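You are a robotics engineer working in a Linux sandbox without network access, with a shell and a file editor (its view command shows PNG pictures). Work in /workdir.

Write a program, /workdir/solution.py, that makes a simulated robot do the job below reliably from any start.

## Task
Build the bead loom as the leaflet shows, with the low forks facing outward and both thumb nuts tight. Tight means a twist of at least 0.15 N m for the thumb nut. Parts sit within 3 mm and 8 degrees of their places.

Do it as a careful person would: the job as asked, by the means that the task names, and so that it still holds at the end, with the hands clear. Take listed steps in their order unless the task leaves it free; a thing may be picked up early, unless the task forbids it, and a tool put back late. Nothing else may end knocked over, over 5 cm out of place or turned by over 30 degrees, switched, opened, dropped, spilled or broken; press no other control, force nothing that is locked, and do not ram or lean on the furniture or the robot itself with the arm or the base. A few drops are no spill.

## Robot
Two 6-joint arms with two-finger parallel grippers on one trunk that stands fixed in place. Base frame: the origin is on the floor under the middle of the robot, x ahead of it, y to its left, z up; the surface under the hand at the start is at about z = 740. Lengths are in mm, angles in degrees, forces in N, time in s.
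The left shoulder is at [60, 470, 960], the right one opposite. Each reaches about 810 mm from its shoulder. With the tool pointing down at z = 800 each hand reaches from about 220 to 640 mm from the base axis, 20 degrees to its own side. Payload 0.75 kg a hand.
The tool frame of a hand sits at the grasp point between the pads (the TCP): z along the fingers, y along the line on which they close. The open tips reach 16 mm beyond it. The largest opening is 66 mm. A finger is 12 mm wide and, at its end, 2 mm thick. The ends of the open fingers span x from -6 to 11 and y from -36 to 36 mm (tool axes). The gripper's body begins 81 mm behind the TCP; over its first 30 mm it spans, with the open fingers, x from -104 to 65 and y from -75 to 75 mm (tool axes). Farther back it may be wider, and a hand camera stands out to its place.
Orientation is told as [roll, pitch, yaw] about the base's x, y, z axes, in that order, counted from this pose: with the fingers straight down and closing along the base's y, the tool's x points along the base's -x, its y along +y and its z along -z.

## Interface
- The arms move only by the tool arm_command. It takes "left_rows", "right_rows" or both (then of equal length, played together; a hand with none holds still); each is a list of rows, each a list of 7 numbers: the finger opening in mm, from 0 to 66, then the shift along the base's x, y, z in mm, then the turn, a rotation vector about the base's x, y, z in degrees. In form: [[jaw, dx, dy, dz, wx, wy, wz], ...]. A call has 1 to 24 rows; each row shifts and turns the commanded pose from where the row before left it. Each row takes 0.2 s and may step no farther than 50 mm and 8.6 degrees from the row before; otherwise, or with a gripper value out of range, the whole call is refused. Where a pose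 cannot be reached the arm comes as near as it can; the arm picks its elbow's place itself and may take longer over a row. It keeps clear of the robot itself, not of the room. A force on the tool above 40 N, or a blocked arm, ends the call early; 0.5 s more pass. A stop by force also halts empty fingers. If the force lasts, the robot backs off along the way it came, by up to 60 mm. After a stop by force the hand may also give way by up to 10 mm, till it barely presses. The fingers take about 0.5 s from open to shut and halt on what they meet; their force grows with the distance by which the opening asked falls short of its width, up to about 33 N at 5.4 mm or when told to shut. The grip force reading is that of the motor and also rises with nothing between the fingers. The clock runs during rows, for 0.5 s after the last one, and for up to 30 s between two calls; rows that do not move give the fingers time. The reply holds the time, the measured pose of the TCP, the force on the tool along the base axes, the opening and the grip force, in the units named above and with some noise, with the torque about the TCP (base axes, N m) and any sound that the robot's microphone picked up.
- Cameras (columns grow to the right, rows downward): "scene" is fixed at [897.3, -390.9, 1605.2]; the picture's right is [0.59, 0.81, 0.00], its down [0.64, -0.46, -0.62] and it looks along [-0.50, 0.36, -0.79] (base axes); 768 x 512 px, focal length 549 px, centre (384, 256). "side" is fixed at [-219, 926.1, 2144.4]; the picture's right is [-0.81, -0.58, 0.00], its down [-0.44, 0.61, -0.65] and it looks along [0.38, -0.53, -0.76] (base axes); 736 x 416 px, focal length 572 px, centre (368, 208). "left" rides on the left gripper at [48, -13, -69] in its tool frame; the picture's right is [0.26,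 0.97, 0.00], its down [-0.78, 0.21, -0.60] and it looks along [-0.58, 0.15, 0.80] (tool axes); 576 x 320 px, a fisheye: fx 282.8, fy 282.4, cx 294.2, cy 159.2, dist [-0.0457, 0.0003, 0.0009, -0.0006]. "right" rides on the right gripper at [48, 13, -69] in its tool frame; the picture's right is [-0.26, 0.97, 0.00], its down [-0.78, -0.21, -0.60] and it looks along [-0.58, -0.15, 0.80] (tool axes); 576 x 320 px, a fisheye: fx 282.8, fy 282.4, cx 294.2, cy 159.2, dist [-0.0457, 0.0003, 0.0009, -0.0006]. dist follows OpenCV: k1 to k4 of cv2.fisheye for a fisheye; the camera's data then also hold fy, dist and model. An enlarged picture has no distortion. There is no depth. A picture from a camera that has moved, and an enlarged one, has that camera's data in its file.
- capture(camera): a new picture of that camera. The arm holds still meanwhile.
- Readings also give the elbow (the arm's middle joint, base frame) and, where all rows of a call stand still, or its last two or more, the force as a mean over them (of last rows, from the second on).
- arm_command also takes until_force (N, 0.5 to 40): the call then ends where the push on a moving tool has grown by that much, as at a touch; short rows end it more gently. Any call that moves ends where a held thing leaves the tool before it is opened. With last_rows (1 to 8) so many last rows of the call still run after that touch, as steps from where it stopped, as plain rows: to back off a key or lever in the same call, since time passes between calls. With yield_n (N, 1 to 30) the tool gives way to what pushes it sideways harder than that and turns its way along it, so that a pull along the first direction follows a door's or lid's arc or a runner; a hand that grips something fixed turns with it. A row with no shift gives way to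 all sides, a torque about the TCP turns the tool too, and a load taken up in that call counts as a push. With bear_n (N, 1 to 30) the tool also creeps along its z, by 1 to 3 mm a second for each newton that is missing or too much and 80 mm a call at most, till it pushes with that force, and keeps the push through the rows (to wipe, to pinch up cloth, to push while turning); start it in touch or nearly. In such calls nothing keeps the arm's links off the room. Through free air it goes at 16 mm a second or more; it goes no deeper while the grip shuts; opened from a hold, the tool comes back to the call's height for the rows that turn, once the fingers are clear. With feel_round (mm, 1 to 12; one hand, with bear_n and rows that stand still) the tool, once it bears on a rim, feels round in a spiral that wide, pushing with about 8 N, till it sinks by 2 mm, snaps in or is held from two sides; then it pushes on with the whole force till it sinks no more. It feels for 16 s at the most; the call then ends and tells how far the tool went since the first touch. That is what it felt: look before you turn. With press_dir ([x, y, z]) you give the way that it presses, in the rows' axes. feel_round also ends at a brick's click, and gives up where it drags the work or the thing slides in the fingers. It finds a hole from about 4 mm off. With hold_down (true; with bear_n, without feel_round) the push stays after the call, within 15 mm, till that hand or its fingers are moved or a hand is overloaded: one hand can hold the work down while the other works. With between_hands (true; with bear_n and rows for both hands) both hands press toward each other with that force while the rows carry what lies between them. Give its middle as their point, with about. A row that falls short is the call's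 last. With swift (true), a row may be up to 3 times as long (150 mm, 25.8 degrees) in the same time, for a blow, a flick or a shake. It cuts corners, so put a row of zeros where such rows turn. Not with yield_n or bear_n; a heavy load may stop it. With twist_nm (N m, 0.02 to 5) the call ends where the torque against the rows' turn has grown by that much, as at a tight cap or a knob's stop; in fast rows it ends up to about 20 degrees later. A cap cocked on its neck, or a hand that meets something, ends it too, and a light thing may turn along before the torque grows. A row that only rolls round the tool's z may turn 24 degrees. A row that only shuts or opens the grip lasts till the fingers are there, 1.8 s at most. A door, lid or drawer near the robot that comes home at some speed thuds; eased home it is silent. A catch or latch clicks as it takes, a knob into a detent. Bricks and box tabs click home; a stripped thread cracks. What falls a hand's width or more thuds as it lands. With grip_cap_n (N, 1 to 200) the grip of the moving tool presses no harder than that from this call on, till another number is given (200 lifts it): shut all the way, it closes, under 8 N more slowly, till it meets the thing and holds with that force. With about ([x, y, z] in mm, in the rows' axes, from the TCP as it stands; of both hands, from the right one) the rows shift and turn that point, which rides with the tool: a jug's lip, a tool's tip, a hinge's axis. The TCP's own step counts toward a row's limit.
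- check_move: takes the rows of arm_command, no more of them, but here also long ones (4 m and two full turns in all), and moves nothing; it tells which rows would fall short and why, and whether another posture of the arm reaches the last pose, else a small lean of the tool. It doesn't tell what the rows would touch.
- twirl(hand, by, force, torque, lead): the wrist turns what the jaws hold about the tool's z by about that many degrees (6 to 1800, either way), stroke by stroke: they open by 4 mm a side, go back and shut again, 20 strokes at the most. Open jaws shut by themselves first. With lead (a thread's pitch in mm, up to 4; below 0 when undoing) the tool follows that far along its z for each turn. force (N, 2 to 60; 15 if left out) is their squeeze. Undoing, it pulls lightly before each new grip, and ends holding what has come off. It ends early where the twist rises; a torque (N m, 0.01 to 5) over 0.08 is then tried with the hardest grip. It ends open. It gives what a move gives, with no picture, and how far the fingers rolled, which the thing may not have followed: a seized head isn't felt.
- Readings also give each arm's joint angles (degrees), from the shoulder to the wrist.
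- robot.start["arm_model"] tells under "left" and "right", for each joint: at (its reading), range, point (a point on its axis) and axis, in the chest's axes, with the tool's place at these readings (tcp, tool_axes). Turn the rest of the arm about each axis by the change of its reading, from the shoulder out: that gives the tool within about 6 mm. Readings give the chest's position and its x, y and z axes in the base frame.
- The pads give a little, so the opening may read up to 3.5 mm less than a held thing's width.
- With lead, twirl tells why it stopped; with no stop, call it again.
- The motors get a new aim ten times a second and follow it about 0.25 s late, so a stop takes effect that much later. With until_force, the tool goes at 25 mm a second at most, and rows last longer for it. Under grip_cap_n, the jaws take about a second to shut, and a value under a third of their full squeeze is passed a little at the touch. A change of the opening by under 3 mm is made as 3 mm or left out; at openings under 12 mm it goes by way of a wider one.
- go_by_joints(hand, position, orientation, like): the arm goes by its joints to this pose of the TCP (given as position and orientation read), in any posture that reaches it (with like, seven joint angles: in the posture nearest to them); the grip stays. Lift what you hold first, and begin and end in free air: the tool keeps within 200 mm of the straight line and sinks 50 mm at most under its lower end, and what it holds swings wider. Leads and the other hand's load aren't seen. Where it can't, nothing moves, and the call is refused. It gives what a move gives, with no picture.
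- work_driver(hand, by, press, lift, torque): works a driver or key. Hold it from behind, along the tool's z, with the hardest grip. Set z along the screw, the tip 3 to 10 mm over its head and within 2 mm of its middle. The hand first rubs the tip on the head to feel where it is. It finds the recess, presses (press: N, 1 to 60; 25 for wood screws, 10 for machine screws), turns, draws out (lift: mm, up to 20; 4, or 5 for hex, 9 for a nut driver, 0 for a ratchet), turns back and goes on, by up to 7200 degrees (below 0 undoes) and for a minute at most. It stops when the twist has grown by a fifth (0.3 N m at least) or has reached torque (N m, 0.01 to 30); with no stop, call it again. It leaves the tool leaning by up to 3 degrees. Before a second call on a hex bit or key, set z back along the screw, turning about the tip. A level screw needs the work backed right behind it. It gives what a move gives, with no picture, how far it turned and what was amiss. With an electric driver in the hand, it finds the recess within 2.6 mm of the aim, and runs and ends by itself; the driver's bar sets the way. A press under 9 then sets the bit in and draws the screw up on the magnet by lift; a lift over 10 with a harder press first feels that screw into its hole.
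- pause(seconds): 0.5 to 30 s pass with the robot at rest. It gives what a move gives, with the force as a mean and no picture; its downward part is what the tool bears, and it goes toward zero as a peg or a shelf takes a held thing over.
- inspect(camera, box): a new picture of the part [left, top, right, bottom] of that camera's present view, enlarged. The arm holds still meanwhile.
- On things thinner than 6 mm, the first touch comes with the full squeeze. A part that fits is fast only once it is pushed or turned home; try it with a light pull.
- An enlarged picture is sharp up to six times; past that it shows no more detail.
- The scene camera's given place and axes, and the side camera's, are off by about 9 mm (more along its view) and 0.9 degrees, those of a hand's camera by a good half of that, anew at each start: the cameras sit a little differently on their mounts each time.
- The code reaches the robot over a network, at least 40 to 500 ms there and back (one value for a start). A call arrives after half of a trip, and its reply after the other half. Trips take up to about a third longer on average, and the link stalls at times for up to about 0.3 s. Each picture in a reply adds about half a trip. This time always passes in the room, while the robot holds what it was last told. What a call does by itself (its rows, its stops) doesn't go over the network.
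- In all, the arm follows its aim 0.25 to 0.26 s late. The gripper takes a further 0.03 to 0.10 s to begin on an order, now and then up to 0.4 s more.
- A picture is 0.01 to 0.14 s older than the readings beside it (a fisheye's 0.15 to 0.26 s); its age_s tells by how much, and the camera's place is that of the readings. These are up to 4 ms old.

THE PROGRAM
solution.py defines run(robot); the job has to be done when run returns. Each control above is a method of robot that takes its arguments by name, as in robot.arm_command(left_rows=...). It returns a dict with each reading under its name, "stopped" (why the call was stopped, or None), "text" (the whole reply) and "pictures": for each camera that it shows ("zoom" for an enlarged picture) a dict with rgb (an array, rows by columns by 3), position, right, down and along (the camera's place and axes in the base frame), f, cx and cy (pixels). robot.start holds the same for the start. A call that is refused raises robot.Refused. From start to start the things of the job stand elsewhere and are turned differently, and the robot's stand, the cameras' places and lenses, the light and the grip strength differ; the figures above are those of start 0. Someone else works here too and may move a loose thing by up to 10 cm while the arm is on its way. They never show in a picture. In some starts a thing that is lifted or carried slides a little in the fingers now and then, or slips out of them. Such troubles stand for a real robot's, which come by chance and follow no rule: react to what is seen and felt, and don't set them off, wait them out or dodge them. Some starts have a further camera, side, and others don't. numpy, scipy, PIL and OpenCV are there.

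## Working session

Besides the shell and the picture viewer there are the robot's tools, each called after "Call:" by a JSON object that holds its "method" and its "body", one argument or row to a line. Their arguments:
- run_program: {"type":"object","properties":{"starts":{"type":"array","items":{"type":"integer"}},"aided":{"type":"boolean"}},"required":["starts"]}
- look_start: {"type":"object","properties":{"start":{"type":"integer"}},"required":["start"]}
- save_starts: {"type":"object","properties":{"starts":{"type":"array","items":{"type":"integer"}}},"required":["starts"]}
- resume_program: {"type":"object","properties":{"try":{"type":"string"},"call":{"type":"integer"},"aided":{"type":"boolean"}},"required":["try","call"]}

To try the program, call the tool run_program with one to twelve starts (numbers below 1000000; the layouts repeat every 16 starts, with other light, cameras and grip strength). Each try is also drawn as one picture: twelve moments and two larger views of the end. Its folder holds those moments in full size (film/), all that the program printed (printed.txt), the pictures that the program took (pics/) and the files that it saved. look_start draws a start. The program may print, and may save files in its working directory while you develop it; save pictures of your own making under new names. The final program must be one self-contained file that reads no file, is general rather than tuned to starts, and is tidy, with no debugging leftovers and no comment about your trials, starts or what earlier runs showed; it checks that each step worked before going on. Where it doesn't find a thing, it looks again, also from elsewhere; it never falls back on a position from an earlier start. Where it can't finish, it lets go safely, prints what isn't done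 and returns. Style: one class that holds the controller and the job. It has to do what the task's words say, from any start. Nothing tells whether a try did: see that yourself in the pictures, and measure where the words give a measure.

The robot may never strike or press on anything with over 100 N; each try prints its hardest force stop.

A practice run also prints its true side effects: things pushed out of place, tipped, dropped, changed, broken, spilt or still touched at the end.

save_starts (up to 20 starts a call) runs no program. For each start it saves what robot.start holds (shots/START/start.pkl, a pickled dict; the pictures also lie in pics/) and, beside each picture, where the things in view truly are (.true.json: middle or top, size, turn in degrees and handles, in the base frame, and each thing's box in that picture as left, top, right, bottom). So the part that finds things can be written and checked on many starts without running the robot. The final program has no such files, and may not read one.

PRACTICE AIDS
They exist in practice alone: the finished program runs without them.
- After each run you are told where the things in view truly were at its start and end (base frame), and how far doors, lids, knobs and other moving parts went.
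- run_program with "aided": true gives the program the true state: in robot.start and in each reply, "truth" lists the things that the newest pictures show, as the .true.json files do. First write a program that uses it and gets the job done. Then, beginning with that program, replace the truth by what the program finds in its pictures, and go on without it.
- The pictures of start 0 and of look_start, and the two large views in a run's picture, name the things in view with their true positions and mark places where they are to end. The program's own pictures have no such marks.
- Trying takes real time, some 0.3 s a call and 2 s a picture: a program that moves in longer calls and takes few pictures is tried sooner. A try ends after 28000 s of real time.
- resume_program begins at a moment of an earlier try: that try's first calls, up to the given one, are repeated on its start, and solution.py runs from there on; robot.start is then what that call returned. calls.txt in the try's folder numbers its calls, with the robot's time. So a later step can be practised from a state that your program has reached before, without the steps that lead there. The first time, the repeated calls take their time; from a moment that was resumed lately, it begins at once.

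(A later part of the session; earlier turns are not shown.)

```bash
cd /workdir && ls && cat src/b_geom.py && echo ------- && grep -n "def joint_angles" -A45 src_v1/b_geom.py
```

```text
__pycache__
an1.py
an2.py
an3.py
an4.py
build.py
cal11.py
dev.py
devrun.py
ed.py
last.sh
lay.py
lf.sh
lg.sh
lib.py
mk.sh
mont.py
old_skills.py
ortho.py
pics
plot.py
res.sh
runs
shots
showp.py
sol_aided.py
solution.py
src
src_v1
start0
t_arm.py
t_arm2.py
t_arm3.py
t_base.py
t_base2.py
t_base3.py
t_c.py
t_f4.py
t_fing.py
t_fing2.py
t_fing3.py
t_install.py
t_motion.py
t_mv.py
t_p1.py
t_p2.py
t_p3.py
t_p4.py
t_plan.py
t_slab.py
t_thick.py
t_tumble.py
v
x_nut.py

# --------------------------------------------------------------------------- poses

UP = np.array([0.0, 0.0, 1.0])
TOOL_DOWN = np.diag([-1.0, 1.0, -1.0])
RADIAN = math.pi / 180


def rotation(vector):
    """Rotation matrix of a rotation vector in degrees."""
    return cv2.Rodrigues(np.asarray(vector, float) * RADIAN)[0]


def rotation_vector(matrix):
    return cv2.Rodrigues(np.ascontiguousarray(matrix))[0].ravel() / RADIAN


def about_x(angle):
    c, s = math.cos(angle * RADIAN), math.sin(angle * RADIAN)
    return np.array([[1, 0, 0], [0, c, -s], [0, s, c]])


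def about_y(angle):
    c, s = math.cos(angle * RADIAN), math.sin(angle * RADIAN)
    return np.array([[c, 0, s], [0, 1, 0], [-s, 0, c]])


def about_z(angle):
    c, s = math.cos(angle * RADIAN), math.sin(angle * RADIAN)
    return np.array([[c, -s, 0], [s, c, 0], [0, 0, 1]])


def frame(position=(0, 0, 0), axes=None):
    pose = np.eye(4)
    pose[:3, 3] = position
    if axes is not None:
        pose[:3, :3] = axes
    return pose


def flat(x, y, z, yaw=0.0):
    return frame((x, y, z), about_z(yaw))


def inverse(pose):
    return frame(-pose[:3, 3] @ pose[:3, :3], pose[:3, :3].T)


def carry(pose, points):
    return np.asarray(points, float) @ pose[:3, :3].T + pose[:3, 3]


def shifted(pose, shift):
    return frame(pose[:3, 3] + shift, pose[:3, :3])


def nudged(pose, twist):
    """The pose shifted by twist[:3] and turned about its own origin by twist[3:]."""
    return frame(pose[:3, 3] + twist[:3], rotation(twist[3:]) @ pose[:3, :3])


def twist_between(start, end):
    return np.r_[end[:3, 3] - start[:3, 3], rotation_vector(end[:3, :3] @ start[:3, :3].T)]


def length(vector):
    return float(np.linalg.norm(vector))


def unit(vectors):
    vectors = np.asarray(vectors, float)
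    return vectors / np.maximum(np.linalg.norm(vectors, axis=-1, keepdims=True), 1e-9)


def angle_between(a, b):
    return math.acos(np.clip(unit(a) @ unit(b), -1, 1)) / RADIAN


def heading(vector):
    return math.atan2(vector[1], vector[0]) / RADIAN


def wrapped(angle):
    return (angle + 180) % 360 - 180


# --------------------------------------------------------------------------- arm geometry

JOINTS = [0, 1, 3, 4, 5, 6]


def arm_geometry(name, start):
    model = start["arm_model"][name]
    points = np.array(model["point"]) + start["chest position"]
    upper = points[3] - points[1]
    return Record(
        name=name,
        side=1 if name == "right" else -1,
        shoulder=points[1],
        upper=length(upper),
        bend=math.copysign(angle_between(upper, UP), upper[0]) - model["at"][1],
        fore=length(points[5] - points[3]),
        hand=length(np.array(model["tcp"]) - model["point"][5]),
        limits=np.array(model["range"])[JOINTS].T,
    )


def skeleton(arm, q):
    """Elbow, wrist and tool pose at the joint angles q."""
    swing = about_z(arm.side * q[0])
    elbow = arm.shoulder + (swing @ about_y(q[1] + arm.bend))[:, 2] * arm.upper
    forearm = swing @ about_y(q[1] + q[2])
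    wrist = elbow + forearm[:, 2] * arm.fore
    axes = forearm @ about_z(arm.side * q[3]) @ about_y(q[4]) @ about_z(arm.side * q[5])
    return elbow, wrist, frame(wrist + axes[:, 2] * arm.hand, axes)


def tool_pose(arm, q):
    return skeleton(arm, q)[2]


def joint_angles(arm, pose):
    """Elbow-up joint angles for one or many tool poses; beyond reach, those of the stretched arm."""
    x, y, z = (pose[..., :3, 3] - pose[..., :3, 2] * arm.hand - arm.shoulder).T
    knee = np.arccos(np.clip((x * x + y * y + z * z - arm.upper ** 2 - arm.fore ** 2) / (2 * arm.upper * arm.fore), -1, 1))
    slope = np.arctan2(np.hypot(x, y), z) - np.arctan2(arm.fore * np.sin(knee), arm.upper + arm.fore * np.cos(knee))
    swing, pitch = np.arctan2(y, x), slope + knee
    east, north, up = np.moveaxis(pose[..., :3, :3].T, 1, 0)
    outward, across = east * np.cos(swing) + north * np.sin(swing), north * np.cos(swing) - east * np.sin(swing)
    below, along = outward * np.cos(pitch) - up * np.sin(pitch), outward * np.sin(pitch) + up * np.cos(pitch)
    angles = np.array([swing, slope, knee, np.arctan2(across[2], below[2]), np.arccos(np.clip(along[2], -1, 1)),
                       np.arctan2(along[1], -along[0])]).T / RADIAN
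    return angles * (arm.side, 1, 1, arm.side, 1, arm.side) + (0, -arm.bend, arm.bend, 0, 0, 0)


def jacobian(arm, q):
    """Tool twist (mm, degrees) per degree of each joint."""
    pose = tool_pose(arm, q)
    return np.array([twist_between(pose, tool_pose(arm, q + step)) for step in np.eye(6) * 0.05]).T / 0.05

-------
122:def joint_angles(arm, pose):
123-    """Elbow-up joint angles for a tool pose; beyond reach, those of the stretched arm."""
124-    wrist = pose[:3, 3] - pose[:3, 2] * arm.hand - arm.shoulder
125-    span = min(length(wrist), arm.upper + arm.fore)
126-    knee = math.acos(max(-1, min(1, (span ** 2 - arm.upper ** 2 - arm.fore ** 2) / (2 * arm.upper * arm.fore))))
127-    slope = math.atan2(math.hypot(wrist[0], wrist[1]), wrist[2])
128-    slope -= math.atan2(arm.fore * math.sin(knee), arm.upper + arm.fore * math.cos(knee))
129-    swing = heading(wrist)
130-    rest = (about_z(swing) @ about_y((slope + knee) / RADIAN)).T @ pose[:3, :3]
131-    return np.array([
132-        arm.side * swing,
133-        slope / RADIAN - arm.bend,
134-        knee / RADIAN + arm.bend,
135-        arm.side * heading(rest[:2, 2]),
136-        math.acos(max(-1, min(1, rest[2, 2]))) / RADIAN,
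137-        arm.side * heading((-rest[2, 0], rest[2, 1])),
138-    ])
139-
140-
141-def jacobian(arm, q):
142-    """Tool twist (mm, degrees) per degree of each joint."""
143-    pose = tool_pose(arm, q)
144-    return np.array([twist_between(pose, tool_pose(arm, q + step)) for step in np.eye(6) * 0.05]).T / 0.05
145-
```

```bash
cd /workdir && cat src/a_head.py src/c_shapes.py src/d_sight.py
```

```text
"""Builds the bead loom of the leaflet with two soft arms and four cameras."""

import functools
import itertools
import math
from types import SimpleNamespace as Record

import cv2
import numpy as np
from scipy.spatial import ConvexHull



# --------------------------------------------------------------------------- shapes

TABLE = 740.0
PLATE = 20.0
BLOCK = 18.0
STUD_TOP = 67.0
STUDS = {"teal": (-68, -62), "red": (-2, -62)}
RECESS = (66, -60)
RECESS_DEPTH = 7.0
MORTISES = [(122, 80), (122, -20), (-122, 80), (-122, -20)]
SOCKETS = [(48, 36), (48, -36), (-48, 36), (-48, -36)]
NOTCHES = [(-75, 21), (25, 21), (-25, 19), (75, 19)]
TENON = 14.0
SPOOL_HEIGHT = 35.8
NUT_FOOT = 56.0
LOW_FORK = (16.6, 30.7)
HIGH_FORK = (-13.3, 66.5)


def line(start, end, pitch):
    """Points along an edge, each followed by the edge's direction."""
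    start, end = np.asarray(start, float), np.asarray(end, float)
    count = max(1, round(length(end - start) / pitch))
    points = start + np.outer((np.arange(count) + 0.5) / count, end - start)
    return np.c_[points, np.tile(unit(end - start), (count, 1))]


def chain(corners, pitch):
    return np.vstack([line(a, b, pitch) for a, b in zip(corners, corners[1:])])


def rectangle(x, y, z, half_x, half_y, pitch):
    return chain([(x + a * half_x, y + b * half_y, z) for a, b in ((1, 1), (-1, 1), (-1, -1), (1, -1), (1, 1))], pitch)


def ring(x, y, z, radius, pitch):
    angles = np.linspace(0, 2 * math.pi, max(10, round(2 * math.pi * radius / pitch)), endpoint=False)
    cos, sin = np.cos(angles), np.sin(angles)
    return np.c_[x + radius * cos, y + radius * sin, z + 0 * cos, -sin, cos, 0 * cos]


def hull(corners, shrink=0.25):
    """The planes that bound a convex solid."""
    planes = np.unique(ConvexHull(np.asarray(corners, float)).equations.round(4), axis=0)
    return planes + (0, 0, 0, shrink)


def cuboid(low, high):
    return hull(list(itertools.product(*zip(low, high))))


def drum(x, y, low, high, radius):
    return hull(np.vstack([ring(x, y, z, radius, radius / 3.5)[:, :3] for z in (low, high)]), 0.1)


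def rod(start, end, radius):
    return np.array(start, float), np.array(end, float), radius


def bulk(x, y, low, high, half_x, half_y, radius=0.0):
    """A box with rounded upright edges that the hand has to keep clear of."""
    return x, y, (low + high) / 2, half_x, half_y, (high - low) / 2, radius


def shape_of(edges, solids, bulks=(), rods=(), pitch=2.0):
    edges = np.vstack(edges)
    middle = (edges[:, :3].min(0) + edges[:, :3].max(0)) / 2
    return Record(edges=edges, solids=list(solids), bulks=np.array(bulks, float), rods=list(rods), pitch=pitch,
                  middle=middle, radius=np.linalg.norm(edges[:, :3] - middle, axis=1).max(), outlines={})


def base_shape():
    edges = [rectangle(0, 0, PLATE, 160, 95, 6), ring(*RECESS, PLATE, 22.1, 4)]
    edges += [rectangle(x, y, PLATE, 13.25, 6.25, 3) for x, y in MORTISES]
    studs = STUDS.values()
    return shape_of(edges, [cuboid((-160, -95, 0), (160, 95, PLATE))] + [drum(x, y, PLATE, STUD_TOP, 2.7) for x, y in studs],
                    [bulk(0, 0, 0, PLATE, 160, 95)] + [bulk(x, y, PLATE, STUD_TOP, 0, 0, 3) for x, y in studs],
                    [rod((x, y, PLATE + 4), (x, y, STUD_TOP - 2), 2.85) for x, y in studs], 4)


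def block_shape():
    edges = [rectangle(0, 0, BLOCK, 95, 60, 5), rectangle(0, 0, 0, 95, 60, 7)]
    return shape_of(edges, [cuboid((-95, -60, 0), (95, 60, BLOCK))], [bulk(0, 0, 0, BLOCK, 95, 60)])


def cradle_shape():
    spans = ((-100, -81.2), (-68.8, -29), (-21, 18.8), (31.2, 71), (79, 100))
    edges = [rectangle((a + b) / 2, y, 22, (b - a) / 2, 5, 5) for a, b in spans for y in (-52, 52)]
    edges += [line((x, -47, 6), (x, 47, 6), 5) for x in (-100, 100)] + [line((-100, y, 0), (100, y, 0), 7) for y in (-62, 62)]
    solids = [cuboid((-100, -62, 0), (100, 62, 6))] + [cuboid((-100, y - 5, 0), (100, y + 5, 20)) for y in (-52, 52)]
    return shape_of(edges, solids, [bulk(0, 0, 0, 6, 100, 62)] + [bulk(0, y, 0, 22, 100, 5) for y in (-52, 52)])


def spool_shape():
    top = SPOOL_HEIGHT
    circles = ((top, 16.7), (top - 3, 16.7), (top, 4.7), (3, 16.1), (0, 16.7))
    edges = [ring(0, 0, z, radius, 2) for z, radius in circles] + [ring(0, 0, top - 1, 3.6, 1.5)]
    solids = [drum(0, 0, 0, top - 1.2, 15.9), drum(0, 0, top - 3, top - 1.2, 16.6), drum(0, 0, 0, 3, 16.6)]
    return shape_of(edges, solids, [bulk(0, 0, 0, top, 0, 0, 17)], [rod((0, 0, 4), (0, 0, top - 4), 16.1)], 1.5)


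def nut_shape():
    edges = [ring(0, 0, 13, 11.1, 1.5), ring(0, 0, 13, 3.25, 1), ring(0, 0, 4, 11.6, 2)]
    return shape_of(edges, [drum(0, 0, 4, 11.5, 11.5), drum(0, 0, 4, 13, 11)], [bulk(0, 0, 0, 13, 0, 0, 12)],
                    [rod((0, 0, 5), (0, 0, 11), 11.9)], 1.5)


def cup_shape():
    edges = [ring(0, 0, 28, 21, 2), ring(0, 0, 28, 17.95, 2), ring(0, 0, 1.2, 21, 3)]
    return shape_of(edges, [drum(0, 0, 1, 28, 20.9)], [bulk(0, 0, 0, 28, 0, 0, 21.5)], [rod((0, 0, 3), (0, 0, 26), 21)])


def upright_shape():
    """Its origin is at the root of the tenon, and its x points to the low fork."""
    runs = [[(-24, 0), (-24, 75.5)], [(-22, 77.3), (-18.6, 77.3)], [(-16.6, 75), (-16.6, 67)], [(-10, 67), (-10, 75)],
            [(-8, 77.3), (-4, 77.3)], [(-2, 75.5), (-2, 64.5), (8, 41.5)], [(11.3, 39), (11.3, 31)],
            [(12.9, 27.2), (16.6, 25.7), (20.3, 27.2)], [(22, 31), (22, 39)], [(24, 41.3), (29.5, 41.3)],
            [(32, 38.5), (32, 0), (13, 0)], [(-13, 0), (-24, 0)], [(13, -1), (13, -13)], [(12, -14), (-12, -14)],
            [(-13, -13), (-13, -1)]]
    edges = [chain([(x, y, z) for x, z in run], 2.5) for run in runs for y in (-6, 6)]
    crossings = ((-24, 0), (32, 0), (-23.4, 76.8), (-2.6, 76.8), (31.2, 40.4), (23.5, 41.3), (-18.3, 77.3), (-8.3, 77.3),
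                 (12.5, -13.5), (-12.5, -13.5))
    edges += [line((x, -5, z), (x, 5, z), 2) for x, z in crossings]
    pieces = ([(-24, 0), (32, 0), (32, 25.7), (-24, 25.7)], [(-24, 20), (11.3, 20), (11.3, 34), (-2, 64), (-24, 64)],
              [(22, 20), (32, 20), (32, 39), (29.5, 41), (24, 41), (22, 39)], [(-13, -14), (13, -14), (13, 5), (-13, 5)],
              [(-24, 60), (-16.6, 60), (-16.6, 75), (-18.6, 77), (-22, 77), (-24, 75)],
              [(-10, 60), (-2, 60), (-2, 75), (-4, 77), (-8, 77), (-10, 75)])
    solids = [hull([(x, y, z) for x, z in piece for y in (-6, 6)]) for piece in pieces]
    return shape_of(edges, solids, [bulk(4, 0, -TENON, 42, 28, 6), bulk(-11, 0, 42, 78, 13, 6)])


def shaft_shape(radius, half, pin):
    """A roller or a spring bar along y: a body between two pins."""
    lay = frame(axes=about_x(90))
    circles = [ring(0, 0, side * z, size, 1.5) for side in (-1, 1) for z, size in ((half, radius - 0.5), (60.5, pin))]
    rods = [rod((0, 1 - half, 0), (0, half - 1, 0), radius)] + [rod((0, side * (half + 2), 0), (0, side * 60, 0), pin)
                                                                for side in (-1, 1)]
    solids = placed([drum(0, 0, -half, half, radius - 0.6), drum(0, 0, -60.5, 60.5, pin - 0.1)], lay)
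    return shape_of([moved_edges(edges, lay) for edges in circles], solids,
                    [bulk(0, 0, -radius, radius, radius, half), bulk(0, 0, -pin, pin, pin, 61)], rods)


def moved_edges(edges, pose):
    return np.c_[carry(pose, edges[:, :3]), edges[:, 3:] @ pose[:3, :3].T]


def placed(solids, pose):
    back = inverse(pose)
    return [planes @ back for planes in solids]


def assembly(members):
    """One shape made of (shape, pose) pairs."""
    return shape_of([moved_edges(shape.edges, pose) for shape, pose in members],
                    [solid for shape, pose in members for solid in placed(shape.solids, pose)],
                    rods=[(*carry(pose, (a, b)), radius) for shape, pose in members for a, b, radius in shape.rods],
                    pitch=members[0][0].pitch)


FINGER_SECTIONS = ((16, -2.1, 7.8, 0, 1.5), (-40, -23, 19, 5.7, 25), (-50, -27, 30, 7, 27), (-62, -27, 30, 7, 27),
                   (-85, -20, 20, 7, 27))
HAND_BOXES = (((-24, -76, -112), (24, 76, -81)), ((-32, -32, -200), (30, 32, -112)), ((-104, -23, -135), (-50, 23, -84)),
              ((-60, -23, -150), (-20, 23, -115)))


def finger_corners(opening, side):
    """Per cross-section of a finger, from the tip back, its four corners in the tool frame."""
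    return np.array([[(x, side * (y + opening / 2), z) for x, y in ((x0, y0), (x1, y0), (x1, y1), (x0, y1))]
                     for z, x0, x1, y0, y1 in FINGER_SECTIONS])


def finger_shape(opening):
    """The straight edges that the fingers show to their own camera."""
    runs = (((8, 1.5, 16), (13.8, 14.3, -13)), ((6.2, 0, 16.2), (-1.2, -0.1, 15.8)), ((-2.1, 0, 15), (-25.4, 6.5, -48)))
    return shape_of([line(*[(x, side * (y + opening / 2), z) for x, y, z in run], 1.2) for run in runs for side in (-1, 1)], [])


@functools.lru_cache(maxsize=None)
def hand_solids(opening):
    fingers = [finger_corners(opening, side) for side in (-1, 1)]
    return ([hull(part.reshape(-1, 3), -0.7) for finger in fingers for part in (finger[:2], finger[1:])]
            + [cuboid(*box) for box in HAND_BOXES])


@functools.lru_cache(maxsize=None)
def hand_points(opening, side):
    """Points all over the hand and its camera, but for the very fingertips, in the tool frame."""
    points = [chain(corners, 7)[:, :3] for finger in (-1, 1) for corners in finger_corners(opening, finger).swapaxes(0, 1)]
    for low, high in HAND_BOXES + (((40, 13 * side - 13, -96), (66, 13 * side + 13, -66)),):
        grid = np.array(list(itertools.product(*[np.linspace(a, b, round((b - a) / 16) + 1) for a, b in zip(low, high)])))
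        points.append(grid[((grid == low) | (grid == high)).any(1)])
    return np.vstack(points)


@functools.lru_cache(maxsize=None)
def hand_corners(side):
    points = hand_points(28, side)
    return points[ConvexHull(points).vertices]


# --------------------------------------------------------------------------- seeing

FAINT = 0.02


def camera_pose(picture):
    left, _, right = np.linalg.svd(np.array([picture["right"], picture["down"], picture["along"]], float).T)
    return frame(picture["position"], left @ right)


def view_of(picture):
    """A picture in logarithmic colours, so that an edge counts the same in light and shade."""
    image = cv2.GaussianBlur(np.log(picture["rgb"].astype(np.float32) + 25), (0, 0), 0.7)
    centre = np.array([picture["cx"], picture["cy"]]) - 0.5
    return Record(image=image, pose=camera_pose(picture), f=picture["f"], centre=centre, spreads=[])


def project(view, points):
    local = (points - view.pose[:3, 3]) @ view.pose[:3, :3]
    return local[..., :2] / np.maximum(local[..., 2:], 1e-3) * view.f + view.centre


def inside(view, pixels, border=3):
    return ((pixels > border) & (pixels < np.array(view.image.shape[1::-1]) - border)).all(-1)


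def sample(image, pixels):
    grid = pixels.reshape(len(pixels), -1, 2).astype(np.float32)
    values = cv2.remap(image, grid, None, cv2.INTER_LINEAR, borderMode=cv2.BORDER_REPLICATE)
    return values.reshape(pixels.shape[:-1] + image.shape[2:])


def hidden(points, eye, solids):
    """Which points lie behind one of the convex solids, each an array of planes."""
    result = np.zeros(len(points), bool)
    for planes in solids:
        near = points @ planes[:, :3].T + planes[:, 3]
        far = planes[:, :3] @ eye + planes[:, 3]
        cross = near / np.where(abs(near - far) < 1e-9, 1e-9, near - far)
        enter = np.where(near > far, cross, 0).max(1)
        leave = np.where(near <= far, cross, 1).min(1)
        result |= np.maximum(enter, 0) < np.minimum(leave, 1)
    return result


def edges_toward(shape, eye):
    """The shape's edges together with the outlines that its round faces show to an eye."""
    pieces = [shape.edges]
    for start, end, radius in shape.rods:
        axis = unit(end - start)
        across = eye - start - axis * ((eye - start) @ axis)
        part = min(radius / max(length(across), 1e-6), 1)
        for side in (-1, 1):
            offset = radius * (part * unit(across) + side * math.sqrt(1 - part ** 2) * np.cross(axis, unit(across)))
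            pieces.append(line(start + offset, end + offset, shape.pitch))
    return np.vstack(pieces)


def contours(view, shape, pose, blockers):
    """The points and directions, in the shape's frame, of the edges that the view can show."""
    eye = carry(inverse(pose), view.pose[:3, 3])
    edges = edges_toward(shape, eye)
    edges = edges[inside(view, project(view, carry(pose, edges[:, :3])))]
    edges = edges[~hidden(edges[:, :3], eye, shape.solids + placed(blockers, inverse(pose)))]
    edges = edges[np.unique(project(view, carry(pose, edges[:, :3])) // 3 @ (1, 1000), return_index=True)[1]]
    return edges[:, :3], edges[:, 3:]


def imaged(view, pose, points, tangents):
    """Pixels and unit normals of edge points."""
    pixels = project(view, carry(pose, points))
    along = unit(project(view, carry(pose, points + 0.1 * tangents)) - pixels)
    return pixels, along[:, ::-1] * (1, -1)


def edge_profiles(view, pixels, normals, reach):
    """How clearly an edge runs across each normal, at each whole pixel from -reach to reach."""
    along = normals[:, ::-1] * (1, -1)
    grid = (pixels[:, None, None] + normals[:, None, None] * np.arange(-reach - 2, reach + 3)[:, None, None]
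            + along[:, None, None] * np.array([-1.5, 0, 1.5])[:, None])
    colours = sample(view.image, grid)
    across = np.linalg.norm((colours[:, 2:] - colours[:, :-2]).mean(2), axis=-1) / 2
    lengthwise = np.linalg.norm(colours[:, 1:-1, 2] - colours[:, 1:-1, 0], axis=-1) / 3
    return across, across ** 2 / (across ** 2 + 4 * lengthwise ** 2 + FAINT ** 2)


def edge_offsets(view, pixels, normals, width):
    """For each point the offset of the likeliest edge within about width pixels, and its clearness."""
    reach = int(2.5 * width) + 2
    strength, clearness = edge_profiles(view, pixels, normals, reach)
    before, middle, after = strength[:, :-2], strength[:, 1:-1], strength[:, 2:]
    peak = (middle > before) & (middle >= after)
    offsets = np.arange(-reach, reach + 1) + np.where(
        peak, (after - before) / np.maximum(2 * (2 * middle - before - after), 1e-9), 0)
    merit = peak * clearness[:, 1:-1] * np.exp(-0.5 * (offsets / width) ** 2)
    rank = merit * np.minimum(middle, 0.15) ** 0.5
    best = np.arange(len(pixels)), rank.argmax(1)
    return offsets[best], merit[best]


def edge_slopes(view, pose, points, normals):
    """Pixels that each point moves along its normal for a unit twist of the pose."""
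    arms = points @ pose[:3, :3].T
    local = (arms + pose[:3, 3] - view.pose[:3, 3]) @ view.pose[:3, :3]
    depth = local[:, 2:]
    slopes = np.c_[normals, -(normals * local[:, :2]).sum(1, keepdims=True) / depth] * view.f / depth
    slopes = slopes @ view.pose[:3, :3].T
    return np.c_[slopes, np.cross(arms, slopes) * RADIAN]


def refine(view, shape, pose, expected, doubt, blockers=(), width=4.0):
    """Draws the shape's edges onto those of the view; doubt is the covariance about the expected pose."""
    prior = np.linalg.inv(doubt)
    found = Record(pose=pose, start=expected, weight=np.zeros((6, 6)), score=0.0, count=0)
    for step in range(12):
        if step % 4 == 0:
            points, tangents = contours(view, shape, pose, blockers)
        if len(points) < 8:
            return found
        pixels, normals = imaged(view, pose, points, tangents)
        offsets, merit = edge_offsets(view, pixels, normals, width)
        slopes = edge_slopes(view, pose, points, normals)
        weight = slopes.T * merit / (0.7 * width) ** 2
        change = np.linalg.solve(weight @ slopes + prior, weight @ offsets + prior @ twist_between(pose, expected))
        pose, width = nudged(pose, change), max(1.2, width * 0.78)
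    trust = min(1.0, 80 / len(points))
    return Record(pose=pose, start=expected, weight=weight @ slopes * trust, score=float(merit.mean()), count=len(points))


def edge_field(image):
    """Per pixel a complex number: its size tells how clear an edge is, its angle twice the edge's normal."""
    across, down = (cv2.Sobel(image, cv2.CV_32F, *order, scale=1 / 8) for order in ((1, 0), (0, 1)))
    doubled = ((across + 1j * down) ** 2).sum(-1)
    return doubled / ((across ** 2 + down ** 2).sum(-1) + FAINT ** 2)


def spread_edges(view, level):
    """For eight directions, how near each pixel of the halved view lies to an edge; each level looks twice as far."""
    if not view.spreads:
        field = edge_field(view.image)
        sharp = [np.maximum((field * np.exp(-0.25j * math.pi * k)).real, 0).astype(np.float32) ** 2 for k in range(8)]
        view.spreads.append(np.array([cv2.pyrDown(cv2.dilate(layer, np.ones((3, 3)))) for layer in sharp]))
    while len(view.spreads) <= level:
        size = 2 ** len(view.spreads) + 1
        disc = cv2.getStructuringElement(cv2.MORPH_ELLIPSE, (size, size))
        view.spreads.append(np.array([cv2.blur(cv2.dilate(layer, disc), (size, size)) for layer in view.spreads[-1]]))
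    return view.spreads[level]


def guesses(view, shape, expected, doubt, blockers):
    """The most promising poses within the doubt, from a swarm that draws together step by step."""
    points, tangents = contours(view, shape, expected, blockers)
    if len(points) < 8:
        return []
    chance = np.random.default_rng(0)
    some = chance.permutation(len(points))[:140]
    pixels, normals = imaged(view, expected, points[some], tangents[some])
    slopes = np.stack([edge_slopes(view, expected, points[some], 0 * normals + axis) for axis in np.eye(2)], 1)
    root = np.linalg.cholesky(doubt)
    slopes = slopes @ root
    layers = np.round(np.arctan2(normals[:, 1], normals[:, 0]) * 8 / math.pi).astype(int) % 8
    moves, ways = np.linalg.eigh(np.einsum("nij,nik->jk", slopes, slopes) / len(some))
    moves = np.sqrt(np.maximum(moves, 1e-6))
    swarm = chance.normal(size=(2500, 6)) * 1.3
    for level in [*range(int(np.clip(math.log2(length(moves) / 4), 0, 3)), -1, -1), 0]:
        nearness = spread_edges(view, level)
        spots = np.rint((pixels + np.einsum("nij,kj->kni", slopes, swarm)) / 2).astype(int)
        spots = np.clip(spots, 0, np.array(nearness.shape[:0:-1]) - 1)
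        merit = nearness[layers, spots[..., 1], spots[..., 0]].mean(1) - 0.003 * (swarm ** 2).sum(1)
        leaders = swarm[distinct((swarm @ ways) * moves, merit, 2.0 * 2 ** level, 12)]
        steps = chance.normal(size=(len(leaders), 120, 6)) * np.minimum(1.6 * 2 ** level / moves, 0.6)
        swarm = np.vstack([leaders, (leaders[:, None] + steps @ ways.T).reshape(-1, 6)])
    return [nudged(expected, root @ twist) for twist in leaders[:4]]


def distinct(places, merit, apart, count):
    """Indices of the best places that lie apart from each other."""
    merit, chosen = np.array(merit, float), []
    while len(chosen) < count and np.isfinite(merit.max()):
        chosen.append(int(merit.argmax()))
        merit[np.linalg.norm(places - places[chosen[-1]], axis=1) < apart] = -np.inf
    return chosen


def credit(fit):
    """A fit's score, which counts less where only a few edges are in view."""
    return fit.score * min(fit.count, 40) / 40


def locate(view, shape, expected, doubt, blockers=()):
    """The pose within the doubt at which the shape fits the view best."""
    prior = np.linalg.inv(doubt)

    def merit(fit):
        twist = twist_between(expected, fit.pose)
        return credit(fit) - 0.003 * twist @ prior @ twist

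    starts = [expected] + guesses(view, shape, expected, doubt, blockers)
    return max((refine(view, shape, pose, expected, doubt, blockers) for pose in starts), key=merit)


def outline(shape, way):
    """An even sample of the edges that the shape shows to an eye in this direction."""
    if way not in shape.outlines:
        eye = shape.middle + unit(way) * (200 + 2 * shape.radius)
        edges = edges_toward(shape, eye)
        edges = edges[~hidden(edges[:, :3], eye, shape.solids)]
        edges = edges[np.unique(np.cross(edges[:, :3], unit(way)) // 1.5, axis=0, return_index=True)[1]]
        count = 60 if shape.radius < 70 else 160
        shape.outlines[way] = edges[np.linspace(0, len(edges) - 1, count).round().astype(int)]
    return shape.outlines[way]


def sweep(view, shape, stances, places, step):
    """How well the shape's edges meet those of the view, at each of some neighbouring places in each stance."""
    centre, eye, axes = places.mean(0), view.pose[:3, 3], stances[:, :3, :3]
    ways = np.rint(5 * unit(eye - centre) @ axes).astype(int)
    edges = np.array([outline(shape, tuple(way)) for way in ways.tolist()])
    points = edges[..., :3] @ axes.swapaxes(1, 2) + stances[:, None, :3, 3]
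    along = project(view, centre + points + edges[..., 3:] @ axes.swapaxes(1, 2)) - project(view, centre + points)
    layers = np.rint(np.arctan2(-along[..., 0], along[..., 1]) * 8 / math.pi).astype(np.int32) % 8
    nearness = spread_edges(view, int(np.clip(round(math.log2(step * view.f / length(eye - centre) / 4)), 0, 3)))
    nearness = np.pad(nearness - 0.5 * nearness.mean(0), ((0, 0), (1, 1), (1, 1)), constant_values=0.15)
    _, rows, columns = nearness.shape
    x, y, z = np.moveaxis(points @ view.pose[:3, :3], -1, 0).astype(np.float32)
    merits = []
    for dx, dy, dz in ((places - eye) @ view.pose[:3, :3]).tolist():
        scale = float(view.f / 2) / np.maximum(z + dz, 1)
        column = np.clip((x + dx) * scale + float(view.centre[0] / 2 + 1.5), 0, columns - 1).astype(np.int32)
        row = np.clip((y + dy) * scale + float(view.centre[1] / 2 + 1.5), 0, rows - 1).astype(np.int32)
        merits.append(nearness.take((layers * rows + row) * columns + column).mean(1))
    return np.array(merits)


def proposals(view, shape, stances, places, step, count):
    """The likeliest poses of the shape, in one of the stances at one of the places."""
    tile = max(0.3 * length(places.mean(0) - view.pose[:3, 3]), shape.radius)
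    tiles = places[:, :2] // tile @ (1, 1000)
    merits = np.zeros((len(places), len(stances)))
    for number in np.unique(tiles):
        merits[tiles == number] = sweep(view, shape, stances, places[tiles == number], step)
    best = np.argsort(-merits, axis=None)[:60 * count]
    poses = [shifted(stances[index % len(stances)], places[index // len(stances)]) for index in best]
    marks = np.array([carry(pose, shape.middle + np.eye(3) * shape.radius).ravel() for pose in poses])
    return [poses[index] for index in distinct(marks, merits.flat[best], 4 * step, count)]


def thread_colour(view, pose):
    """The colour of the thread on a spool at this pose."""
    facing = unit(carry(inverse(pose), view.pose[:3, 3]) * (1, 1, 0))
    points = carry(pose, [about_z(angle) @ facing * 16 + UP * height for angle in (-30, 0, 30) for height in (10, 16, 22)])
    red, green, _ = np.median(sample(view.image, project(view, points)), 0)
    return "teal" if green - red > 0.1 else "red" if red - green > 0.4 else None


def spread(*deviations):
    return np.diag(np.array(deviations, float) ** 2)
```

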